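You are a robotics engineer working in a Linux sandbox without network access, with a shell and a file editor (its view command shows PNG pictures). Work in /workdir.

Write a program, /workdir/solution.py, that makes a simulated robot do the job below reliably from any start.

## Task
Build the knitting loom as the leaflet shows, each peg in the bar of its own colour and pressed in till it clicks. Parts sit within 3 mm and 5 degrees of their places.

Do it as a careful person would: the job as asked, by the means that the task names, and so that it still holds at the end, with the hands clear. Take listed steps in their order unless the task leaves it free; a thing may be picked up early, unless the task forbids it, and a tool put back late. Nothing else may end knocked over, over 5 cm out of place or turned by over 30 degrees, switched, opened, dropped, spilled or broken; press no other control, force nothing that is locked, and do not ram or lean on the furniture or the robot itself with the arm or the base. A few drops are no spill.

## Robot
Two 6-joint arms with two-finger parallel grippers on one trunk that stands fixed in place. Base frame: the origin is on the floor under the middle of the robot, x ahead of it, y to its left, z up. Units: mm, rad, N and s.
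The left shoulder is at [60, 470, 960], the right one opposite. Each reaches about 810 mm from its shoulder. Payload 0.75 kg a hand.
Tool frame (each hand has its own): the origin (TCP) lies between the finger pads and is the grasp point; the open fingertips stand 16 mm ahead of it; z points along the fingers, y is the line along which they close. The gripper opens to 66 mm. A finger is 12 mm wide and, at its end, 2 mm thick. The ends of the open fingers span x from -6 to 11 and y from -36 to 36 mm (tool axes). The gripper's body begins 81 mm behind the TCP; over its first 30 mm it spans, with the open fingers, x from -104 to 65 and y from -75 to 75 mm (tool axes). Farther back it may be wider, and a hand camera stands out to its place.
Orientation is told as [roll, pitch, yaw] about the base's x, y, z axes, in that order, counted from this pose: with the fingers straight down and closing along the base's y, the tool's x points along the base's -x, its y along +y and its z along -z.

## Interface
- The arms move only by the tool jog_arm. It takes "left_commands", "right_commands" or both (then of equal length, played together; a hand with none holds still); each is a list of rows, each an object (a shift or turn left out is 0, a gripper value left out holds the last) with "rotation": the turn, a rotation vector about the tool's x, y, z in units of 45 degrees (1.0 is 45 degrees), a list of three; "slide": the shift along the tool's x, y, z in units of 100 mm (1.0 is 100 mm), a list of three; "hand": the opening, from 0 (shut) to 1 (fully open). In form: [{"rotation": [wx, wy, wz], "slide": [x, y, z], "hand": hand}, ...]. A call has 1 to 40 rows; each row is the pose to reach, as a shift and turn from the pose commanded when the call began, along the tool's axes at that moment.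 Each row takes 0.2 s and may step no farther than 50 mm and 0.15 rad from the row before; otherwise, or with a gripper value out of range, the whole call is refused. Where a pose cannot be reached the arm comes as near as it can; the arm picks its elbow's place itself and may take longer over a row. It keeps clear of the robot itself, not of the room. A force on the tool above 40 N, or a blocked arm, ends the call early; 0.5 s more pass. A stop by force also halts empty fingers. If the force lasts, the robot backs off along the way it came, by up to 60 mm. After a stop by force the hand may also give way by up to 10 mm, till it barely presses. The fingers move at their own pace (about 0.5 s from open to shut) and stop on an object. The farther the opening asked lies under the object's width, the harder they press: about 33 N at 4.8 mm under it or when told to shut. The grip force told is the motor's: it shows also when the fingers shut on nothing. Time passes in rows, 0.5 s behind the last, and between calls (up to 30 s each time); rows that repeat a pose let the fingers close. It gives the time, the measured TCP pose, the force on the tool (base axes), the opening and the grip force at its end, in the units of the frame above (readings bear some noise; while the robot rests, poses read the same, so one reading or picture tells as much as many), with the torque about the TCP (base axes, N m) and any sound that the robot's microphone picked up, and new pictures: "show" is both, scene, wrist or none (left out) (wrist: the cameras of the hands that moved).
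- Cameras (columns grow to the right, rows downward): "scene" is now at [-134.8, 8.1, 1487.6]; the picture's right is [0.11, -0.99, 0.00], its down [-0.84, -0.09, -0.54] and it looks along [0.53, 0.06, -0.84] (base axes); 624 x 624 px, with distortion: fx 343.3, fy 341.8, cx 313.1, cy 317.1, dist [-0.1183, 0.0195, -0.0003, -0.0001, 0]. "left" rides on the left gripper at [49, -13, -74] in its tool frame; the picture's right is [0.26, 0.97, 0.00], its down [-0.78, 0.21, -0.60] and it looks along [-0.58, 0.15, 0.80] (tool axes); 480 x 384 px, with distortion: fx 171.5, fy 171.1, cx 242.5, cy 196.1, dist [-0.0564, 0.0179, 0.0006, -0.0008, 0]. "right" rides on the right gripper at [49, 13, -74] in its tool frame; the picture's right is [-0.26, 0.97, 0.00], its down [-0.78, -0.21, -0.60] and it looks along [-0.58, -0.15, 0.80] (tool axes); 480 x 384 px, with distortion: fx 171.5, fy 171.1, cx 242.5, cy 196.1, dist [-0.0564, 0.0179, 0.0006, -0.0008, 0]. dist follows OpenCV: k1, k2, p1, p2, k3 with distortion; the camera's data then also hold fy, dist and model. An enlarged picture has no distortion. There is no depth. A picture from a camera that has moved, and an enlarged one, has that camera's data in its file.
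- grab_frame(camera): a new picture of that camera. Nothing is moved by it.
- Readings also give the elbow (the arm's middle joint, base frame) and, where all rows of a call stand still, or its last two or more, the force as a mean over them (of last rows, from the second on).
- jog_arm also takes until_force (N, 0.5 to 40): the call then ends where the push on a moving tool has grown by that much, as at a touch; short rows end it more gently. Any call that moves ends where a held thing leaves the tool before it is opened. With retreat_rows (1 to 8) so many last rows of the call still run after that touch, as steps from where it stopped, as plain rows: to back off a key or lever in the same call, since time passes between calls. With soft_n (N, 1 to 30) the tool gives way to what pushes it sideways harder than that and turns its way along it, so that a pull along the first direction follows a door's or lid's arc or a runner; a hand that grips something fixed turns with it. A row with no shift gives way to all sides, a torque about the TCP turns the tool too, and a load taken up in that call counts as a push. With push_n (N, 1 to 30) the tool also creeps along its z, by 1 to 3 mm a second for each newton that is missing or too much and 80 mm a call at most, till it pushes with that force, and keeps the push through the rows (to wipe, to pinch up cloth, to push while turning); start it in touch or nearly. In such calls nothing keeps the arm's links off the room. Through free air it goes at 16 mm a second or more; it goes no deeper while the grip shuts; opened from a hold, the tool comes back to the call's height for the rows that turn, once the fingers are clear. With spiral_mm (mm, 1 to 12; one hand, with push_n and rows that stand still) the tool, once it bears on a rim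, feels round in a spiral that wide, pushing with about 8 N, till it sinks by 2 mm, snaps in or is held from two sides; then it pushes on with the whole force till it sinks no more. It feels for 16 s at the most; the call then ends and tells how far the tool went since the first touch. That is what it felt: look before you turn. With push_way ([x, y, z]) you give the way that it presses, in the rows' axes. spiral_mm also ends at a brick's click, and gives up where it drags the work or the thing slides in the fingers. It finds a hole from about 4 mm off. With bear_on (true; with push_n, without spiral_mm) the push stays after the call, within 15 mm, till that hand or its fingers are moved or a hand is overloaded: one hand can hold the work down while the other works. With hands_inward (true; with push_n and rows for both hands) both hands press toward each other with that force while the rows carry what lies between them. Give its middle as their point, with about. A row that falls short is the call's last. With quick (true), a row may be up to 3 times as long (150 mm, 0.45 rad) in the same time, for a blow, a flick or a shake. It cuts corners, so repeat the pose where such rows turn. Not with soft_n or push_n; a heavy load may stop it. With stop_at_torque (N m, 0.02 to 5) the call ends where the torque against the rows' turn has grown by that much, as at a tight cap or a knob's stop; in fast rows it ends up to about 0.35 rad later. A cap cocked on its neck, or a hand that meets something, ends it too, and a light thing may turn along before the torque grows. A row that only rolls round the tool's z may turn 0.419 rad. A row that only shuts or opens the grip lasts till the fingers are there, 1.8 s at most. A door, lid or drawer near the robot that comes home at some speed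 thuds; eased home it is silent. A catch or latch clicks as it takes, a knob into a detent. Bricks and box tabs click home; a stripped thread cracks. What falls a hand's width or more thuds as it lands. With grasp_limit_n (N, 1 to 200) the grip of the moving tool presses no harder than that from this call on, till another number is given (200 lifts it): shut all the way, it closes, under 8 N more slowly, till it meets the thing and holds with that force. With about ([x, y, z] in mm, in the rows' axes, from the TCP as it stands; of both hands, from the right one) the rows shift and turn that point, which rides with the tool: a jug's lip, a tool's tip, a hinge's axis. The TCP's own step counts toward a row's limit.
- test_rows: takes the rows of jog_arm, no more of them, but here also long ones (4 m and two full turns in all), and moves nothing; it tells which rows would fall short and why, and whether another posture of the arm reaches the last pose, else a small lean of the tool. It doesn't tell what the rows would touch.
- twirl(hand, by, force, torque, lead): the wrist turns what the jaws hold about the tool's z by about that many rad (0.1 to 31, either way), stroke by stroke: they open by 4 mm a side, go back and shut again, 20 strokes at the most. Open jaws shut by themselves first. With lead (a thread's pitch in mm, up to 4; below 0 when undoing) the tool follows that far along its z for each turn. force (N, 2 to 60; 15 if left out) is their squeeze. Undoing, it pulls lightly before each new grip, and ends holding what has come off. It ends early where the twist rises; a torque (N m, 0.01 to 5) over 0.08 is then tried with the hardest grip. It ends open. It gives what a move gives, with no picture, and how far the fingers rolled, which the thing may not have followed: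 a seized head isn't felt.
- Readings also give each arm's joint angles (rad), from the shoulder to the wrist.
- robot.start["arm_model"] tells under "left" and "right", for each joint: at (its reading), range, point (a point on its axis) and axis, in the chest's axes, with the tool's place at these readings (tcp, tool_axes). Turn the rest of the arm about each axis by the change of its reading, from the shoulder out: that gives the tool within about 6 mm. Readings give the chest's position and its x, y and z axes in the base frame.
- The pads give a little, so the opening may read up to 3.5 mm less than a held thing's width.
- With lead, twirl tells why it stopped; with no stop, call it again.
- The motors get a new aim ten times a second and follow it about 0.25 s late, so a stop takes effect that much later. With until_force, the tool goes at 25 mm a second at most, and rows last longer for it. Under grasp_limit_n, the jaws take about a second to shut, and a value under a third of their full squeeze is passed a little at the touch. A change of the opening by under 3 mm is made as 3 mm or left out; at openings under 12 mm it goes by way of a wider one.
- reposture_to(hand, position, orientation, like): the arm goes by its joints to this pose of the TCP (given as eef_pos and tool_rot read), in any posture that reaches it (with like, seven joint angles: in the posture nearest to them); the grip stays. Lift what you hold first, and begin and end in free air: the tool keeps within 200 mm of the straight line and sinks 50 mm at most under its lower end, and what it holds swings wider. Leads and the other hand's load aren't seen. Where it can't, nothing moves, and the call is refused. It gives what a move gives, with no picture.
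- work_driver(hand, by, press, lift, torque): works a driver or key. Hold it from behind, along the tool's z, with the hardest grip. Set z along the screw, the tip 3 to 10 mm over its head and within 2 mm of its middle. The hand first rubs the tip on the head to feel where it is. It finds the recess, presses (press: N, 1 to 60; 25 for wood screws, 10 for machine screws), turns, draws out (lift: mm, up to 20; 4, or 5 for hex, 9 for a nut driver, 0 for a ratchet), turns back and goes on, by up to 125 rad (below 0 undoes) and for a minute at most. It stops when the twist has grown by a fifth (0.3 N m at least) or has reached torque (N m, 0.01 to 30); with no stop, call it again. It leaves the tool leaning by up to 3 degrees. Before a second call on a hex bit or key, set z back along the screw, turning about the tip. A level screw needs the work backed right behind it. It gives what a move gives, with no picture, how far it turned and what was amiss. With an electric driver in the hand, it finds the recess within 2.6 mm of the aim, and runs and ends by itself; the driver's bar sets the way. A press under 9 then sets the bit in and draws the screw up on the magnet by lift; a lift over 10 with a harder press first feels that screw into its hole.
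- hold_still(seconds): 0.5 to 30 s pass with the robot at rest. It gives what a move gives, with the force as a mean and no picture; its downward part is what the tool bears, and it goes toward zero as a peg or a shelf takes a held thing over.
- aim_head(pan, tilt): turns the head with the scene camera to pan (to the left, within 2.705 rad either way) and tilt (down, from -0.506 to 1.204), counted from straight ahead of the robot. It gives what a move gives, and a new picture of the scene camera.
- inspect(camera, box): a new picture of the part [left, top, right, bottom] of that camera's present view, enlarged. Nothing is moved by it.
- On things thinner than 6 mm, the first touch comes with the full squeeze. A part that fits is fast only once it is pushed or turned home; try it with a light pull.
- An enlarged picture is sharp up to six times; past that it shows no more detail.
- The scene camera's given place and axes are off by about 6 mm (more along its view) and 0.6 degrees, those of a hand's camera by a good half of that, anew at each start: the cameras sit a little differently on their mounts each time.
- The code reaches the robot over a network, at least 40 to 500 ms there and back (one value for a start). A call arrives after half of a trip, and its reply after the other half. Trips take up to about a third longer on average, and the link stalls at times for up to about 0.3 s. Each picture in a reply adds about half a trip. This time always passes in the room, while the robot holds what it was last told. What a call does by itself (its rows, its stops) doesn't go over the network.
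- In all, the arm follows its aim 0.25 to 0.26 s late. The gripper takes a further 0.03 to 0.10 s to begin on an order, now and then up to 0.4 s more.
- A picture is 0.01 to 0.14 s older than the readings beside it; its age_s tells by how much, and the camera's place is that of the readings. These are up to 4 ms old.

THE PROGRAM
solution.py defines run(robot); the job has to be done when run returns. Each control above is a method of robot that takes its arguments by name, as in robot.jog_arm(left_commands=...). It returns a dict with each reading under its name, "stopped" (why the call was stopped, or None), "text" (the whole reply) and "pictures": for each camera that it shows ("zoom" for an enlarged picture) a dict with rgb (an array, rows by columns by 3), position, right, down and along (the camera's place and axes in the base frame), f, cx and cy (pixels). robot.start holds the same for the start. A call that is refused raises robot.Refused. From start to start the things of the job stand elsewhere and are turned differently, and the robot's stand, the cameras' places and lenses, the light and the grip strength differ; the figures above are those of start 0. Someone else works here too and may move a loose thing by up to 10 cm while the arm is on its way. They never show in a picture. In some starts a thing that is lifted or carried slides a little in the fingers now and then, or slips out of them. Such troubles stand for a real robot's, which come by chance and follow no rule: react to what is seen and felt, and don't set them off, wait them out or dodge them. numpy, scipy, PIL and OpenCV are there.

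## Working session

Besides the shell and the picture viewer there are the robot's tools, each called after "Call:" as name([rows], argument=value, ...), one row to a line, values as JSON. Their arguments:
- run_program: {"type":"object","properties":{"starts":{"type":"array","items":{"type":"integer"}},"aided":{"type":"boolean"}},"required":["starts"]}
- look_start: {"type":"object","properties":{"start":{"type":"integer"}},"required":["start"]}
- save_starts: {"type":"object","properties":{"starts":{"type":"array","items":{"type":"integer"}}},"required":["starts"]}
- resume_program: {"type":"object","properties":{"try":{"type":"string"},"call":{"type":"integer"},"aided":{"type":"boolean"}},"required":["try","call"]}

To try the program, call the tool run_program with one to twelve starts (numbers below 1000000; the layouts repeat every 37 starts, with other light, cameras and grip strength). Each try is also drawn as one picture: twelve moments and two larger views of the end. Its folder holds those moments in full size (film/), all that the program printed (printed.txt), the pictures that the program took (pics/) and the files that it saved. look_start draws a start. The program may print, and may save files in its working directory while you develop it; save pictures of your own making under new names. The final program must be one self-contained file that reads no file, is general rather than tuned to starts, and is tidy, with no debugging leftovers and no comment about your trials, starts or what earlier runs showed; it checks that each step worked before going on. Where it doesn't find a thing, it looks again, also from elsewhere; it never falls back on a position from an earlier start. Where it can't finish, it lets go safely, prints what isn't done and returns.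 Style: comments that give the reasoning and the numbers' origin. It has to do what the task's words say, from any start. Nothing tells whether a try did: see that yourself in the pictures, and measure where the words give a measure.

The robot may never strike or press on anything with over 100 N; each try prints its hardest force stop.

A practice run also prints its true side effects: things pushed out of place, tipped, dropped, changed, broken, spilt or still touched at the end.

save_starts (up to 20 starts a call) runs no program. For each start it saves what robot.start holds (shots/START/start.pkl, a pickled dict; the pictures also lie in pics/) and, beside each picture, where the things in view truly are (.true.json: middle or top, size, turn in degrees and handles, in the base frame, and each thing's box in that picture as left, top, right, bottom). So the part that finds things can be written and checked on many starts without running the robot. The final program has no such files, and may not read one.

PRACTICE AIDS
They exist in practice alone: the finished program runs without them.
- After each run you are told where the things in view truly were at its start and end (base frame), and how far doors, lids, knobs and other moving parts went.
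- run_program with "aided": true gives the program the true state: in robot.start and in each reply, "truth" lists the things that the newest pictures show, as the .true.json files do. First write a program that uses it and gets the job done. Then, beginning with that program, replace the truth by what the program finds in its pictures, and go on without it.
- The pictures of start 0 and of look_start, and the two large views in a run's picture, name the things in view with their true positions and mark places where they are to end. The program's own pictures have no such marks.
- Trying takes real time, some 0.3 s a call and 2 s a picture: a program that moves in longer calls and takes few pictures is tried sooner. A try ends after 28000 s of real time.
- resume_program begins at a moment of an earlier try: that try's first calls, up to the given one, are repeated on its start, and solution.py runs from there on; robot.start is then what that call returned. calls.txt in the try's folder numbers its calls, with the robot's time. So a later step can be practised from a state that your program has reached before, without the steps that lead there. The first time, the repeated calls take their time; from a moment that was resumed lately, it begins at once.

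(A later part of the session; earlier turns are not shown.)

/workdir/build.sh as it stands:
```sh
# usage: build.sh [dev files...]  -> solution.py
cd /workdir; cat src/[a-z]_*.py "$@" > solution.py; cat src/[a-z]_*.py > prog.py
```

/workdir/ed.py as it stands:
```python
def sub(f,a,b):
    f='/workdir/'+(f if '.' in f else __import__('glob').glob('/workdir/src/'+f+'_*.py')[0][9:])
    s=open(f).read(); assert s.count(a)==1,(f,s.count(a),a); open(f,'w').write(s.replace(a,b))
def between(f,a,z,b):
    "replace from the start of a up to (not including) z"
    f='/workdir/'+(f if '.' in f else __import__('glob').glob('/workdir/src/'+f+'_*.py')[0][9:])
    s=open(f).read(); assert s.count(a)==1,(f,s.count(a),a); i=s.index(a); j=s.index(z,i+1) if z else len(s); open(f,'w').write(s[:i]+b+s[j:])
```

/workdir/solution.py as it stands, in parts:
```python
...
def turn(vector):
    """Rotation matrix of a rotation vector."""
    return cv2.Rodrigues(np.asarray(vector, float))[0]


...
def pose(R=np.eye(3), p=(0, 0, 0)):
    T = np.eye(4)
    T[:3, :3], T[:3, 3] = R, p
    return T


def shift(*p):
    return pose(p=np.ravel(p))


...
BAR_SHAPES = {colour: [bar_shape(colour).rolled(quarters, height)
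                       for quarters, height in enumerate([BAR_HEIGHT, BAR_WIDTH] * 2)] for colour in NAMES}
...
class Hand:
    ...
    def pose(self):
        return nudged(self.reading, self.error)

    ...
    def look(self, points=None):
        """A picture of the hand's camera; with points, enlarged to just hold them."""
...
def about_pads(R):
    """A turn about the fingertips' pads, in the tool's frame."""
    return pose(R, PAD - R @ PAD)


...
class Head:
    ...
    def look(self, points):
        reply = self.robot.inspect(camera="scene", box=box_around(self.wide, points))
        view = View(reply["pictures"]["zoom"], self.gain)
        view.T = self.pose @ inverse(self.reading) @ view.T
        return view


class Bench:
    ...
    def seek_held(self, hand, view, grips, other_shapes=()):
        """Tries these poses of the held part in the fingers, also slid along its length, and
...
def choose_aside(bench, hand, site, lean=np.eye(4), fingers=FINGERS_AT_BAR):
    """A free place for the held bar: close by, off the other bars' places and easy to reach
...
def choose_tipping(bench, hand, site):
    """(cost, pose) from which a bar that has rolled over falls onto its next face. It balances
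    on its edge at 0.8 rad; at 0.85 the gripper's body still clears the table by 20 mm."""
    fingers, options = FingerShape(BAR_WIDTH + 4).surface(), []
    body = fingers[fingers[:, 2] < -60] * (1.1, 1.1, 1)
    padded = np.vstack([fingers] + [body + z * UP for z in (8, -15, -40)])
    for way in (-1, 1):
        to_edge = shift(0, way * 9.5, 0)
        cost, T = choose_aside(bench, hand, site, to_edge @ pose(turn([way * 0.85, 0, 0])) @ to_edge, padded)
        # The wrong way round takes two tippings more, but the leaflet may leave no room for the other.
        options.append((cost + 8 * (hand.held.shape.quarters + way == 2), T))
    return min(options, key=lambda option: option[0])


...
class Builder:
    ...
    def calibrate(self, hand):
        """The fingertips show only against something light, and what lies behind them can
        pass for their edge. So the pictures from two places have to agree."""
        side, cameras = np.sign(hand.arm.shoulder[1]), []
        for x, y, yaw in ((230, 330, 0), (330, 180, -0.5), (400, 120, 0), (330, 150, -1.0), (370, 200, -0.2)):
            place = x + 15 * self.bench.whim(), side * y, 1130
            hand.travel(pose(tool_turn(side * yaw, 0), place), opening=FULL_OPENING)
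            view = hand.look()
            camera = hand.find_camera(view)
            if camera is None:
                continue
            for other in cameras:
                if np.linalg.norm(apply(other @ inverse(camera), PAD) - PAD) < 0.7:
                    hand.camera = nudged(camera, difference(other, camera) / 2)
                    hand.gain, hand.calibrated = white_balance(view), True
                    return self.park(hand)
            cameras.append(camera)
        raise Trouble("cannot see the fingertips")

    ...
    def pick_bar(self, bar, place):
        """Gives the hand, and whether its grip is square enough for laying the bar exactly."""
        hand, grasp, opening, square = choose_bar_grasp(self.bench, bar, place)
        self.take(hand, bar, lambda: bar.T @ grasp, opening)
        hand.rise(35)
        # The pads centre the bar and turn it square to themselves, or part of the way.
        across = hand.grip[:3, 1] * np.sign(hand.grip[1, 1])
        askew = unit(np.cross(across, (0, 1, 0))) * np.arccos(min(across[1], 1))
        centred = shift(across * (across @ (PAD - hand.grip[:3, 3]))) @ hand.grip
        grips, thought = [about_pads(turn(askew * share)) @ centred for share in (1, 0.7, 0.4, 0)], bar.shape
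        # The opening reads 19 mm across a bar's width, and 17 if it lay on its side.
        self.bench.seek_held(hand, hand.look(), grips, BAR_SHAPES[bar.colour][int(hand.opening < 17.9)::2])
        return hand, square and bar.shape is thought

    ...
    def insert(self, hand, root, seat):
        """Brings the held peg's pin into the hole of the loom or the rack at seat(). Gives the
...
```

Call:
run_program(starts=[555,557,559,561,563,565,567,569,571,573,593,595], aided=true)

```text
start 555: the program ran to its end; ended at 782 s after 473 calls; force stops 0; side effects: none; picture: runs/057_start555/film.png
truly, at the start (base frame, mm): loom bar middle [474.0, 150.0, 749.0], turned -15.0 degrees; loom bar middle [476.0, 72.0, 749.0], turned -2.0 degrees; loom bar middle [304.0, 123.0, 749.0], turned 87.0 degrees; loom bar middle [624.0, 115.0, 749.0], turned 85.0 degrees; loom peg middle [442.0, -86.0, 770.0], turned 92.0 degrees; loom peg middle [550.0, -83.0, 770.0], turned 92.0 degrees; loom peg middle [405.0, -49.0, 770.0], turned 92.0 degrees; loom peg middle [513.0, -46.0, 770.0], turned 92.0 degrees; loom peg middle [477.0, -47.0, 770.0], turned 92.0 degrees; loom peg middle [585.0, -44.0, 770.0], turned 92.0 degrees; loom peg middle [514.0, -84.0, 770.0], turned 92.0 degrees; loom peg middle [586.0, -82.0, 770.0], turned 92.0 degrees; loom peg middle [441.0, -48.0, 770.0], turned 92.0 degrees; loom peg middle [478.0, -85.0, 770.0], turned 92.0 degrees; loom peg middle [549.0, -45.0, 770.0], turned 92.0 degrees; loom peg middle [406.0, -87.0, 770.0], turned 92.0 degrees
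truly, at the end (base frame, mm): loom bar middle [344.0, 101.0, 749.0], turned 33.0 degrees; loom bar middle [392.0, 25.0, 749.0], turned 33.0 degrees; loom bar middle [330.0, 38.0, 749.0], turned 122.0 degrees; loom bar middle [405.0, 88.0, 749.0], turned 122.0 degrees; loom peg middle [306.0, 76.0, 768.0], turned 115.0 degrees; loom peg middle [382.0, 126.0, 768.0], turned 121.0 degrees; loom peg middle [354.0, 0.0, 768.0], turned 101.0 degrees; loom peg middle [404.0, 33.0, 768.0], turned 106.0 degrees; loom peg middle [356.0, 109.0, 768.0], turned 132.0 degrees; loom peg middle [331.0, 93.0, 768.0], turned 103.0 degrees; loom peg middle [429.0, 50.0, 768.0], turned 118.0 degrees; loom peg middle [379.0, 17.0, 768.0], turned 86.0 degrees; loom peg middle [322.0, 51.0, 768.0], turned 117.0 degrees; loom peg middle [338.0, 26.0, 768.0], turned 146.0 degrees; loom peg middle [397.0, 100.0, 768.0], turned 105.0 degrees; loom peg middle [414.0, 75.0, 768.0], turned 52.0 degrees
The loom is built: four bars joined and twelve pegs clicked in.

start 557: the program ran to its end; ended at 853 s after 473 calls; force stops 0; side effects: none; picture: runs/057_start557/film.png
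truly, at the start (base frame, mm): loom bar middle [425.0, 167.0, 749.0], turned 6.0 degrees; loom bar middle [479.0, 81.0, 749.0], turned -3.0 degrees; loom bar middle [357.0, 63.0, 749.0], turned 91.0 degrees; loom bar middle [615.0, 146.0, 749.0], turned 123.0 degrees; loom peg middle [447.0, -72.0, 770.0], turned 72.0 degrees; loom peg middle [550.0, -105.0, 770.0], turned 72.0 degrees; loom peg middle [425.0, -25.0, 770.0], turned 72.0 degrees; loom peg middle [528.0, -58.0, 770.0], turned 72.0 degrees; loom peg middle [493.0, -47.0, 770.0], turned 72.0 degrees; loom peg middle [596.0, -80.0, 770.0], turned 72.0 degrees; loom peg middle [516.0, -94.0, 770.0], turned 72.0 degrees; loom peg middle [584.0, -117.0, 770.0], turned 72.0 degrees; loom peg middle [459.0, -36.0, 770.0], turned 72.0 degrees; loom peg middle [482.0, -83.0, 770.0], turned 72.0 degrees; loom peg middle [562.0, -69.0, 770.0], turned 72.0 degrees; loom peg middle [413.0, -61.0, 770.0], turned 72.0 degrees
truly, at the end (base frame, mm): loom bar middle [359.0, 137.0, 749.0], turned -8.0 degrees; loom bar middle [347.0, 48.0, 749.0], turned -8.0 degrees; loom bar middle [309.0, 99.0, 749.0], turned 83.0 degrees; loom bar middle [398.0, 86.0, 749.0], turned 83.0 degrees; loom peg middle [374.0, 135.0, 768.0], turned 40.0 degrees; loom peg middle [315.0, 143.0, 768.0], turned 88.0 degrees; loom peg middle [392.0, 41.0, 768.0], turned 78.0 degrees; loom peg middle [303.0, 54.0, 768.0], turned 97.0 degrees; loom peg middle [404.0, 131.0, 768.0], turned 56.0 degrees; loom peg middle [344.0, 139.0, 768.0], turned 90.0 degrees; loom peg middle [333.0, 50.0, 768.0], turned 99.0 degrees; loom peg middle [362.0, 46.0, 768.0], turned 84.0 degrees; loom peg middle [311.0, 114.0, 768.0], turned 107.0 degrees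; loom peg middle [307.0, 84.0, 768.0], turned 92.0 degrees; loom peg middle [400.0, 101.0, 768.0], turned 93.0 degrees; loom peg middle [396.0, 71.0, 768.0], turned 74.0 degrees
The loom is built: four bars joined and twelve pegs clicked in.

start 559: the program ran to its end; ended at 804 s after 432 calls; force stops 0; side effects: none; picture: runs/057_start559/film.png
truly, at the start (base frame, mm): loom bar middle [427.0, 262.0, 749.0], turned 23.0 degrees; loom bar middle [404.0, 118.0, 749.0], turned 2.0 degrees; loom bar middle [309.0, 219.0, 749.0], turned 79.0 degrees; loom bar middle [620.0, 193.0, 749.0], turned 114.0 degrees; loom peg middle [423.0, 8.0, 770.0], turned 100.0 degrees; loom peg middle [530.0, 27.0, 770.0], turned 100.0 degrees; loom peg middle [381.0, 39.0, 770.0], turned 100.0 degrees; loom peg middle [488.0, 58.0, 770.0], turned 100.0 degrees; loom peg middle [452.0, 52.0, 770.0], turned 100.0 degrees; loom peg middle [558.0, 70.0, 770.0], turned 100.0 degrees; loom peg middle [494.0, 21.0, 770.0], turned 100.0 degrees; loom peg middle [565.0, 33.0, 770.0], turned 100.0 degrees; loom peg middle [417.0, 45.0, 770.0], turned 100.0 degrees; loom peg middle [459.0, 14.0, 770.0], turned 100.0 degrees; loom peg middle [523.0, 64.0, 770.0], turned 100.0 degrees; loom peg middle [388.0, 2.0, 770.0], turned 100.0 degrees
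truly, at the end (base frame, mm): loom bar middle [496.0, 226.0, 749.0], turned -35.0 degrees; loom bar middle [444.0, 152.0, 749.0], turned -35.0 degrees; loom bar middle [434.0, 214.0, 749.0], turned 55.0 degrees; loom bar middle [507.0, 163.0, 749.0], turned 55.0 degrees; loom peg middle [459.0, 251.0, 768.0], turned 106.0 degrees; loom peg middle [508.0, 217.0, 768.0], turned 119.0 degrees; loom peg middle [481.0, 126.0, 768.0], turned 107.0 degrees; loom peg middle [407.0, 178.0, 768.0], turned 128.0 degrees; loom peg middle [533.0, 200.0, 768.0], turned 104.0 degrees; loom peg middle [484.0, 234.0, 768.0], turned 124.0 degrees; loom peg middle [432.0, 160.0, 768.0], turned 108.0 degrees; loom peg middle [457.0, 143.0, 768.0], turned 120.0 degrees; loom peg middle [425.0, 202.0, 768.0], turned 115.0 degrees; loom peg middle [442.0, 227.0, 768.0], turned 154.0 degrees; loom peg middle [499.0, 151.0, 768.0], turned 101.0 degrees; loom peg middle [516.0, 175.0, 768.0], turned 124.0 degrees
The loom is built: four bars joined and twelve pegs clicked in.

start 561: the program ran to its end; ended at 844 s after 502 calls; force stops 0; side effects: none; picture: runs/057_start561/film.png
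truly, at the start (base frame, mm): loom bar middle [430.0, 180.0, 749.0], turned 18.0 degrees; loom bar middle [435.0, 80.0, 749.0], turned -2.0 degrees; loom bar middle [334.0, 70.0, 749.0], turned 90.0 degrees; loom bar middle [552.0, 82.0, 749.0], turned 85.0 degrees; loom peg middle [421.0, -102.0, 770.0], turned 93.0 degrees; loom peg middle [529.0, -96.0, 770.0], turned 93.0 degrees; loom peg middle [383.0, -66.0, 770.0], turned 93.0 degrees; loom peg middle [491.0, -60.0, 770.0], turned 93.0 degrees; loom peg middle [455.0, -62.0, 770.0], turned 93.0 degrees; loom peg middle [563.0, -56.0, 770.0], turned 93.0 degrees; loom peg middle [493.0, -98.0, 770.0], turned 93.0 degrees; loom peg middle [565.0, -94.0, 770.0], turned 93.0 degrees; loom peg middle [419.0, -64.0, 770.0], turned 93.0 degrees; loom peg middle [457.0, -100.0, 770.0], turned 93.0 degrees; loom peg middle [527.0, -58.0, 770.0], turned 93.0 degrees; loom peg middle [385.0, -104.0, 770.0], turned 93.0 degrees
truly, at the end (base frame, mm): loom bar middle [377.0, 103.0, 749.0], turned -16.0 degrees; loom bar middle [353.0, 16.0, 749.0], turned -16.0 degrees; loom bar middle [322.0, 72.0, 749.0], turned 75.0 degrees; loom bar middle [408.0, 47.0, 749.0], turned 75.0 degrees; loom peg middle [362.0, 108.0, 768.0], turned 142.0 degrees; loom peg middle [420.0, 91.0, 768.0], turned 117.0 degrees; loom peg middle [339.0, 21.0, 768.0], turned 107.0 degrees; loom peg middle [310.0, 29.0, 768.0], turned 114.0 degrees; loom peg middle [334.0, 116.0, 768.0], turned 133.0 degrees; loom peg middle [391.0, 99.0, 768.0], turned 124.0 degrees; loom peg middle [396.0, 4.0, 768.0], turned 107.0 degrees; loom peg middle [367.0, 12.0, 768.0], turned 98.0 degrees; loom peg middle [318.0, 58.0, 768.0], turned 108.0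 degrees; loom peg middle [326.0, 87.0, 768.0], turned 114.0 degrees; loom peg middle [412.0, 62.0, 768.0], turned 108.0 degrees; loom peg middle [404.0, 33.0, 768.0], turned 90.0 degrees
Looking again: cannot make out the yellow bar.
The loom is built: four bars joined and twelve pegs clicked in.

start 563: the program ran to its end; ended at 824 s after 509 calls; force stops 0; side effects: none; picture: runs/057_start563/film.png
truly, at the start (base frame, mm): loom bar middle [452.0, 133.0, 749.0], turned -17.0 degrees; loom bar middle [438.0, 44.0, 749.0], turned 15.0 degrees; loom bar middle [338.0, 167.0, 749.0], turned 101.0 degrees; loom bar middle [621.0, 86.0, 749.0], turned 116.0 degrees; loom peg middle [400.0, -73.0, 770.0], turned 83.0 degrees; loom peg middle [507.0, -87.0, 770.0], turned 83.0 degrees; loom peg middle [369.0, -31.0, 770.0], turned 83.0 degrees; loom peg middle [476.0, -45.0, 770.0], turned 83.0 degrees; loom peg middle [440.0, -40.0, 770.0], turned 83.0 degrees; loom peg middle [547.0, -54.0, 770.0], turned 83.0 degrees; loom peg middle [471.0, -83.0, 770.0], turned 83.0 degrees; loom peg middle [543.0, -92.0, 770.0], turned 83.0 degrees; loom peg middle [405.0, -36.0, 770.0], turned 83.0 degrees; loom peg middle [435.0, -78.0, 770.0], turned 83.0 degrees; loom peg middle [512.0, -50.0, 770.0], turned 83.0 degrees; loom peg middle [364.0, -69.0, 770.0], turned 83.0 degrees
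truly, at the end (base frame, mm): loom bar middle [369.0, 130.0, 749.0], turned -11.0 degrees; loom bar middle [351.0, 42.0, 749.0], turned -11.0 degrees; loom bar middle [316.0, 95.0, 749.0], turned 79.0 degrees; loom bar middle [404.0, 78.0, 749.0], turned 79.0 degrees; loom peg middle [325.0, 139.0, 768.0], turned 108.0 degrees; loom peg middle [384.0, 128.0, 768.0], turned 100.0 degrees; loom peg middle [395.0, 34.0, 768.0], turned 85.0 degrees; loom peg middle [307.0, 51.0, 768.0], turned 98.0 degrees; loom peg middle [413.0, 122.0, 768.0], turned 105.0 degrees; loom peg middle [354.0, 133.0, 768.0], turned 87.0 degrees; loom peg middle [336.0, 45.0, 768.0], turned 123.0 degrees; loom peg middle [366.0, 39.0, 768.0], turned 90.0 degrees; loom peg middle [318.0, 109.0, 768.0], turned 112.0 degrees; loom peg middle [313.0, 80.0, 768.0], turned 110.0 degrees; loom peg middle [407.0, 92.0, 768.0], turned 94.0 degrees; loom peg middle [401.0, 63.0, 768.0], turned 99.0 degrees
The loom is built: four bars joined and twelve pegs clicked in.

start 565: the program ran to its end; ended at 795 s after 468 calls; force stops 0; side effects: none; picture: runs/057_start565/film.png
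truly, at the start (base frame, mm): loom bar middle [451.0, 160.0, 749.0], turned -23.0 degrees; loom bar middle [443.0, 66.0, 749.0], turned 22.0 degrees; loom bar middle [325.0, 88.0, 749.0], turned 113.0 degrees; loom bar middle [557.0, 88.0, 749.0], turned 104.0 degrees; loom peg middle [336.0, -64.0, 770.0], turned 85.0 degrees; loom peg middle [443.0, -73.0, 770.0], turned 85.0 degrees; loom peg middle [303.0, -23.0, 770.0], turned 85.0 degrees; loom peg middle [411.0, -32.0, 770.0], turned 85.0 degrees; loom peg middle [375.0, -29.0, 770.0], turned 85.0 degrees; loom peg middle [482.0, -38.0, 770.0], turned 85.0 degrees; loom peg middle [408.0, -70.0, 770.0], turned 85.0 degrees; loom peg middle [479.0, -76.0, 770.0], turned 85.0 degrees; loom peg middle [339.0, -26.0, 770.0], turned 85.0 degrees; loom peg middle [372.0, -67.0, 770.0], turned 85.0 degrees; loom peg middle [447.0, -35.0, 770.0], turned 85.0 degrees; loom peg middle [300.0, -61.0, 770.0], turned 85.0 degrees
truly, at the end (base frame, mm): loom bar middle [377.0, 137.0, 749.0], turned -16.0 degrees; loom bar middle [353.0, 50.0, 749.0], turned -16.0 degrees; loom bar middle [322.0, 106.0, 749.0], turned 74.0 degrees; loom bar middle [408.0, 80.0, 749.0], turned 74.0 degrees; loom peg middle [334.0, 149.0, 768.0], turned 82.0 degrees; loom peg middle [363.0, 141.0, 768.0], turned 83.0 degrees; loom peg middle [396.0, 37.0, 768.0], turned 95.0 degrees; loom peg middle [309.0, 63.0, 768.0], turned 70.0 degrees; loom peg middle [420.0, 124.0, 768.0], turned 90.0 degrees; loom peg middle [392.0, 132.0, 768.0], turned 55.0 degrees; loom peg middle [338.0, 54.0, 768.0], turned 127.0 degrees; loom peg middle [367.0, 46.0, 768.0], turned 73.0 degrees; loom peg middle [326.0, 120.0, 768.0], turned 66.0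 degrees; loom peg middle [318.0, 92.0, 768.0], turned 81.0 degrees; loom peg middle [412.0, 95.0, 768.0], turned 77.0 degrees; loom peg middle [404.0, 66.0, 768.0], turned 66.0 degrees
The loom is built: four bars joined and twelve pegs clicked in.

start 567: the program ran to its end; ended at 952 s after 508 calls; force stops 0; side effects: none; picture: runs/057_start567/film.png
truly, at the start (base frame, mm): loom bar middle [462.0, 144.0, 749.0], turned 1.0 degrees; loom bar middle [433.0, 75.0, 749.0], turned 26.0 degrees; loom bar middle [326.0, 46.0, 749.0], turned 76.0 degrees; loom bar middle [617.0, 112.0, 749.0], turned 114.0 degrees; loom peg middle [441.0, -72.0, 770.0], turned 79.0 degrees; loom peg middle [547.0, -93.0, 770.0], turned 79.0 degrees; loom peg middle [413.0, -28.0, 770.0], turned 79.0 degrees; loom peg middle [519.0, -49.0, 770.0], turned 79.0 degrees; loom peg middle [484.0, -42.0, 770.0], turned 79.0 degrees; loom peg middle [590.0, -62.0, 770.0], turned 79.0 degrees; loom peg middle [512.0, -86.0, 770.0], turned 79.0 degrees; loom peg middle [583.0, -100.0, 770.0], turned 79.0 degrees; loom peg middle [448.0, -35.0, 770.0], turned 79.0 degrees; loom peg middle [477.0, -79.0, 770.0], turned 79.0 degrees; loom peg middle [554.0, -55.0, 770.0], turned 79.0 degrees; loom peg middle [406.0, -66.0, 770.0], turned 79.0 degrees
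truly, at the end (base frame, mm): loom bar middle [340.0, 111.0, 749.0], turned 33.0 degrees; loom bar middle [389.0, 35.0, 749.0], turned 33.0 degrees; loom bar middle [327.0, 48.0, 749.0], turned 123.0 degrees; loom bar middle [402.0, 97.0, 749.0], turned 123.0 degrees; loom peg middle [353.0, 119.0, 768.0], turned 79.0 degrees; loom peg middle [303.0, 86.0, 768.0], turned 115.0 degrees; loom peg middle [427.0, 59.0, 768.0], turned 84.0 degrees; loom peg middle [402.0, 43.0, 768.0], turned 98.0 degrees; loom peg middle [378.0, 135.0, 768.0], turned 101.0 degrees; loom peg middle [328.0, 102.0, 768.0], turned 112.0 degrees; loom peg middle [351.0, 11.0, 768.0], turned 104.0 degrees; loom peg middle [376.0, 27.0, 768.0], turned 76.0 degrees; loom peg middle [319.0, 61.0, 768.0], turned 109.0 degrees; loom peg middle [335.0, 36.0, 768.0], turned 71.0 degrees; loom peg middle [394.0, 110.0, 768.0], turned 103.0 degrees; loom peg middle [410.0, 85.0, 768.0], turned 97.0 degrees
The loom is built: four bars joined and twelve pegs clicked in.

start 569: the program ran to its end; ended at 1020 s after 502 calls; force stops 0; side effects: none; picture: runs/057_start569/film.png
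truly, at the start (base frame, mm): loom bar middle [466.0, 155.0, 749.0], turned -22.0 degrees; loom bar middle [483.0, 83.0, 749.0], turned -1.0 degrees; loom bar middle [325.0, 43.0, 749.0], turned 117.0 degrees; loom bar middle [589.0, 62.0, 749.0], turned 79.0 degrees; loom peg middle [375.0, -116.0, 770.0], turned 96.0 degrees; loom peg middle [482.0, -104.0, 770.0], turned 96.0 degrees; loom peg middle [335.0, -83.0, 770.0], turned 96.0 degrees; loom peg middle [442.0, -71.0, 770.0], turned 96.0 degrees; loom peg middle [407.0, -75.0, 770.0], turned 96.0 degrees; loom peg middle [514.0, -63.0, 770.0], turned 96.0 degrees; loom peg middle [447.0, -108.0, 770.0], turned 96.0 degrees; loom peg middle [518.0, -100.0, 770.0], turned 96.0 degrees; loom peg middle [371.0, -79.0, 770.0], turned 96.0 degrees; loom peg middle [411.0, -112.0, 770.0], turned 96.0 degrees; loom peg middle [478.0, -67.0, 770.0], turned 96.0 degrees; loom peg middle [339.0, -120.0, 770.0], turned 96.0 degrees
truly, at the end (base frame, mm): loom bar middle [388.0, 103.0, 749.0], turned -26.0 degrees; loom bar middle [348.0, 23.0, 749.0], turned -27.0 degrees; loom bar middle [328.0, 83.0, 749.0], turned 64.0 degrees; loom bar middle [409.0, 42.0, 749.0], turned 64.0 degrees; loom peg middle [375.0, 110.0, 768.0], turned 77.0 degrees; loom peg middle [402.0, 96.0, 768.0], turned 119.0 degrees; loom peg middle [335.0, 29.0, 768.0], turned 75.0 degrees; loom peg middle [308.0, 43.0, 768.0], turned 107.0 degrees; loom peg middle [429.0, 83.0, 768.0], turned 137.0 degrees; loom peg middle [348.0, 123.0, 768.0], turned 136.0 degrees; loom peg middle [362.0, 16.0, 768.0], turned 122.0 degrees; loom peg middle [389.0, 2.0, 768.0], turned 111.0 degrees; loom peg middle [322.0, 69.0, 768.0], turned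 80.0 degrees; loom peg middle [335.0, 96.0, 768.0], turned 88.0 degrees; loom peg middle [415.0, 56.0, 768.0], turned 130.0 degrees; loom peg middle [402.0, 29.0, 768.0], turned 73.0 degrees
Looking again: cannot make out the pink bar.
The loom is built: four bars joined and twelve pegs clicked in.

start 571: the program ran to its end; ended at 836 s after 493 calls; force stops 0; side effects: none; picture: runs/057_start571/film.png
truly, at the start (base frame, mm): loom bar middle [429.0, 170.0, 749.0], turned 10.0 degrees; loom bar middle [454.0, 94.0, 749.0], turned -15.0 degrees; loom bar middle [333.0, 23.0, 749.0], turned 64.0 degrees; loom bar middle [610.0, 102.0, 749.0], turned 91.0 degrees; loom peg middle [384.0, -115.0, 770.0], turned 92.0 degrees; loom peg middle [492.0, -111.0, 770.0], turned 92.0 degrees; loom peg middle [347.0, -79.0, 770.0], turned 92.0 degrees; loom peg middle [455.0, -74.0, 770.0], turned 92.0 degrees; loom peg middle [419.0, -76.0, 770.0], turned 92.0 degrees; loom peg middle [527.0, -72.0, 770.0], turned 92.0 degrees; loom peg middle [456.0, -112.0, 770.0], turned 92.0 degrees; loom peg middle [528.0, -110.0, 770.0], turned 92.0 degrees; loom peg middle [383.0, -77.0, 770.0], turned 92.0 degrees; loom peg middle [420.0, -114.0, 770.0], turned 92.0 degrees; loom peg middle [491.0, -73.0, 770.0], turned 92.0 degrees; loom peg middle [348.0, -117.0, 770.0], turned 92.0 degrees
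truly, at the end (base frame, mm): loom bar middle [401.0, 95.0, 749.0], turned -34.0 degrees; loom bar middle [351.0, 20.0, 749.0], turned -34.0 degrees; loom bar middle [338.0, 83.0, 749.0], turned 56.0 degrees; loom bar middle [413.0, 32.0, 749.0], turned 56.0 degrees; loom peg middle [414.0, 86.0, 768.0], turned 124.0 degrees; loom peg middle [439.0, 70.0, 768.0], turned 127.0 degrees; loom peg middle [363.0, 12.0, 768.0], turned 70.0 degrees; loom peg middle [338.0, 29.0, 768.0], turned 115.0 degrees; loom peg middle [389.0, 103.0, 768.0], turned 135.0 degrees; loom peg middle [364.0, 120.0, 768.0], turned 133.0 degrees; loom peg middle [388.0, -5.0, 768.0], turned 105.0 degrees; loom peg middle [313.0, 45.0, 768.0], turned 120.0 degrees; loom peg middle [347.0, 95.0, 768.0], turned 133.0 degrees; loom peg middle [330.0, 70.0, 768.0], turned 117.0 degrees; loom peg middle [422.0, 45.0, 768.0], turned 116.0 degrees; loom peg middle [405.0, 20.0, 768.0], turned 118.0 degrees
The loom is built: four bars joined and twelve pegs clicked in.

start 573: the program ran to its end; ended at 866 s after 509 calls; force stops 0; side effects: none; picture: runs/057_start573/film.png
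truly, at the start (base frame, mm): loom bar middle [427.0, 173.0, 749.0], turned -25.0 degrees; loom bar middle [411.0, 60.0, 749.0], turned -34.0 degrees; loom bar middle [297.0, 96.0, 749.0], turned 89.0 degrees; loom bar middle [601.0, 126.0, 749.0], turned 76.0 degrees; loom peg middle [441.0, -98.0, 770.0], turned 89.0 degrees; loom peg middle [549.0, -99.0, 770.0], turned 89.0 degrees; loom peg middle [406.0, -59.0, 770.0], turned 89.0 degrees; loom peg middle [514.0, -61.0, 770.0], turned 89.0 degrees; loom peg middle [478.0, -60.0, 770.0], turned 89.0 degrees; loom peg middle [586.0, -62.0, 770.0], turned 89.0 degrees; loom peg middle [513.0, -99.0, 770.0], turned 89.0 degrees; loom peg middle [585.0, -100.0, 770.0], turned 89.0 degrees; loom peg middle [442.0, -60.0, 770.0], turned 89.0 degrees; loom peg middle [477.0, -98.0, 770.0], turned 89.0 degrees; loom peg middle [550.0, -61.0, 770.0], turned 89.0 degrees; loom peg middle [405.0, -97.0, 770.0], turned 89.0 degrees
truly, at the end (base frame, mm): loom bar middle [366.0, 109.0, 749.0], turned -10.0 degrees; loom bar middle [351.0, 20.0, 749.0], turned -10.0 degrees; loom bar middle [314.0, 73.0, 749.0], turned 80.0 degrees; loom bar middle [403.0, 57.0, 749.0], turned 80.0 degrees; loom peg middle [381.0, 106.0, 768.0], turned 119.0 degrees; loom peg middle [411.0, 101.0, 768.0], turned 115.0 degrees; loom peg middle [366.0, 18.0, 768.0], turned 65.0 degrees; loom peg middle [307.0, 28.0, 768.0], turned 109.0 degrees; loom peg middle [322.0, 117.0, 768.0], turned 138.0 degrees; loom peg middle [352.0, 112.0, 768.0], turned 148.0 degrees; loom peg middle [396.0, 12.0, 768.0], turned 103.0 degrees; loom peg middle [337.0, 23.0, 768.0], turned 128.0 degrees; loom peg middle [317.0, 87.0, 768.0], turned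 105.0 degrees; loom peg middle [312.0, 58.0, 768.0], turned 109.0 degrees; loom peg middle [406.0, 71.0, 768.0], turned 103.0 degrees; loom peg middle [401.0, 42.0, 768.0], turned 116.0 degrees
Looking again: the yellow bar does not go into its place.
The loom is built: four bars joined and twelve pegs clicked in.

start 593: the program ran to its end; ended at 885 s after 470 calls; force stops 0; side effects: none; picture: runs/057_start593/film.png
truly, at the start (base frame, mm): loom bar middle [419.0, 169.0, 749.0], turned 27.0 degrees; loom bar middle [469.0, 56.0, 749.0], turned 9.0 degrees; loom bar middle [305.0, 89.0, 749.0], turned 101.0 degrees; loom bar middle [575.0, 41.0, 749.0], turned 86.0 degrees; loom peg middle [370.0, -88.0, 770.0], turned 91.0 degrees; loom peg middle [478.0, -85.0, 770.0], turned 91.0 degrees; loom peg middle [333.0, -51.0, 770.0], turned 91.0 degrees; loom peg middle [441.0, -48.0, 770.0], turned 91.0 degrees; loom peg middle [405.0, -49.0, 770.0], turned 91.0 degrees; loom peg middle [513.0, -46.0, 770.0], turned 91.0 degrees; loom peg middle [442.0, -86.0, 770.0], turned 91.0 degrees; loom peg middle [514.0, -84.0, 770.0], turned 91.0 degrees; loom peg middle [369.0, -50.0, 770.0], turned 91.0 degrees; loom peg middle [406.0, -87.0, 770.0], turned 91.0 degrees; loom peg middle [477.0, -47.0, 770.0], turned 91.0 degrees; loom peg middle [334.0, -89.0, 770.0], turned 91.0 degrees
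truly, at the end (base frame, mm): loom bar middle [385.0, 119.0, 749.0], turned -26.0 degrees; loom bar middle [346.0, 38.0, 749.0], turned -26.0 degrees; loom bar middle [325.0, 98.0, 749.0], turned 65.0 degrees; loom bar middle [406.0, 59.0, 749.0], turned 64.0 degrees; loom peg middle [344.0, 138.0, 768.0], turned 82.0 degrees; loom peg middle [398.0, 112.0, 768.0], turned 118.0 degrees; loom peg middle [386.0, 18.0, 768.0], turned 98.0 degrees; loom peg middle [305.0, 57.0, 768.0], turned 109.0 degrees; loom peg middle [425.0, 99.0, 768.0], turned 88.0 degrees; loom peg middle [371.0, 125.0, 768.0], turned 126.0 degrees; loom peg middle [332.0, 44.0, 768.0], turned 117.0 degrees; loom peg middle [359.0, 31.0, 768.0], turned 114.0 degrees; loom peg middle [331.0, 111.0, 768.0], turned 129.0 degrees; loom peg middle [319.0, 84.0, 768.0], turned 86.0 degrees; loom peg middle [412.0, 72.0, 768.0], turned 93.0 degrees; loom peg middle [399.0, 45.0, 768.0], turned 72.0 degrees
The loom is built: four bars joined and twelve pegs clicked in.

start 595: the program ran to its end; ended at 793 s after 469 calls; force stops 0; side effects: none; picture: runs/057_start595/film.png
truly, at the start (base frame, mm): loom bar middle [460.0, 190.0, 749.0], turned 9.0 degrees; loom bar middle [464.0, 98.0, 749.0], turned -32.0 degrees; loom bar middle [332.0, 164.0, 749.0], turned 84.0 degrees; loom bar middle [611.0, 116.0, 749.0], turned 85.0 degrees; loom peg middle [457.0, -103.0, 770.0], turned 106.0 degrees; loom peg middle [561.0, -74.0, 770.0], turned 106.0 degrees; loom peg middle [412.0, -76.0, 770.0], turned 106.0 degrees; loom peg middle [516.0, -47.0, 770.0], turned 106.0 degrees; loom peg middle [482.0, -57.0, 770.0], turned 106.0 degrees; loom peg middle [586.0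, -27.0, 770.0], turned 106.0 degrees; loom peg middle [527.0, -83.0, 770.0], turned 106.0 degrees; loom peg middle [596.0, -64.0, 770.0], turned 106.0 degrees; loom peg middle [447.0, -66.0, 770.0], turned 106.0 degrees; loom peg middle [492.0, -93.0, 770.0], turned 106.0 degrees; loom peg middle [551.0, -37.0, 770.0], turned 106.0 degrees; loom peg middle [423.0, -113.0, 770.0], turned 106.0 degrees
truly, at the end (base frame, mm): loom bar middle [393.0, 90.0, 749.0], turned -35.0 degrees; loom bar middle [341.0, 17.0, 749.0], turned -35.0 degrees; loom bar middle [330.0, 79.0, 749.0], turned 55.0 degrees; loom bar middle [404.0, 27.0, 749.0], turned 55.0 degrees; loom peg middle [380.0, 99.0, 768.0], turned 149.0 degrees; loom peg middle [356.0, 116.0, 768.0], turned 136.0 degrees; loom peg middle [378.0, -9.0, 768.0], turned 123.0 degrees; loom peg middle [329.0, 25.0, 768.0], turned 130.0 degrees; loom peg middle [430.0, 64.0, 768.0], turned 125.0 degrees; loom peg middle [405.0, 82.0, 768.0], turned 129.0 degrees; loom peg middle [304.0, 42.0, 768.0], turned 132.0 degrees; loom peg middle [353.0, 8.0, 768.0], turned 124.0 degrees; loom peg middle [321.0, 67.0, 768.0], turned 108.0 degrees; loom peg middle [338.0, 91.0, 768.0], turned 142.0 degrees; loom peg middle [412.0, 40.0, 768.0], turned 120.0 degrees; loom peg middle [395.0, 15.0, 768.0], turned 121.0 degrees
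The loom is built: four bars joined and twelve pegs clicked in.
```

```bash
cd /workdir; cat > /tmp/e2.py <<'EOF'
import sys; sys.path.insert(0,'/workdir')
from ed import *
sub('f','''        to_edge = shift(0, way * 9.5, 0)
        cost, T = choose_aside(bench, hand, site, to_edge @ pose(turn([way * 0.85, 0, 0])) @ to_edge, padded)
''','''        to_edge, lean = shift(0, way * 9.5, 0), pose(turn([way * 0.85, 0, 0]))
        cost, T = choose_aside(bench, hand, site, to_edge @ lean @ to_edge, padded)
''')
sub('g','''        for x, y, yaw in ((230, 330, 0), (330, 180, -0.5), (400, 120, 0), (330, 150, -1.0), (370, 200, -0.2)):
''','''        for x, y, yaw in ((230, 330, 0), (330, 180, -0.5), (400, 120, 0), (330, 150, -1.0),
                          (370, 200, -0.2)):
''')
sub('g','''        grips, thought = [about_pads(turn(askew * share)) @ centred for share in (1, 0.7, 0.4, 0)], bar.shape
        # The opening reads 19 mm across a bar's width, and 17 if it lay on its side.
        self.bench.seek_held(hand, hand.look(), grips, BAR_SHAPES[bar.colour][int(hand.opening < 17.9)::2])
''','''        grips = [about_pads(turn(askew * share)) @ centred for share in (1, 0.7, 0.4, 0)]
        # The opening reads 19 mm across a bar's width, and 17 if it lay on its side.
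        thought, possible = bar.shape, BAR_SHAPES[bar.colour][int(hand.opening < 17.9)::2]
        self.bench.seek_held(hand, hand.look(), grips, possible)
''')
EOF
python /tmp/e2.py; sh build.sh; cp -r src /tmp/src_final1; cp solution.py /tmp/solution_final1.py; python -c "
import ast; ast.parse(open('solution.py').read()); exec(open('solution.py').read())"; awk 'length>108' solution.py | wc -l; grep -nE "open\(|truth|pickle|import |print\(" solution.py
```

```text
0
8:from copy import copy
9:from itertools import product
11:import cv2
12:import numpy as np
1580:                    print(f"The {part.name} has slipped out of the fingers.")
2007:                print(f"Looking again: {trouble}.")
2021:                print(f"The {hand.side} hand is not clear: {trouble}.")
2022:        print("Not done:", ", ".join([f"the {NAMES[colour]} bar" for colour in self.bars_left()]
2030:        print("The loom is built: four bars joined and twelve pegs clicked in.")
```

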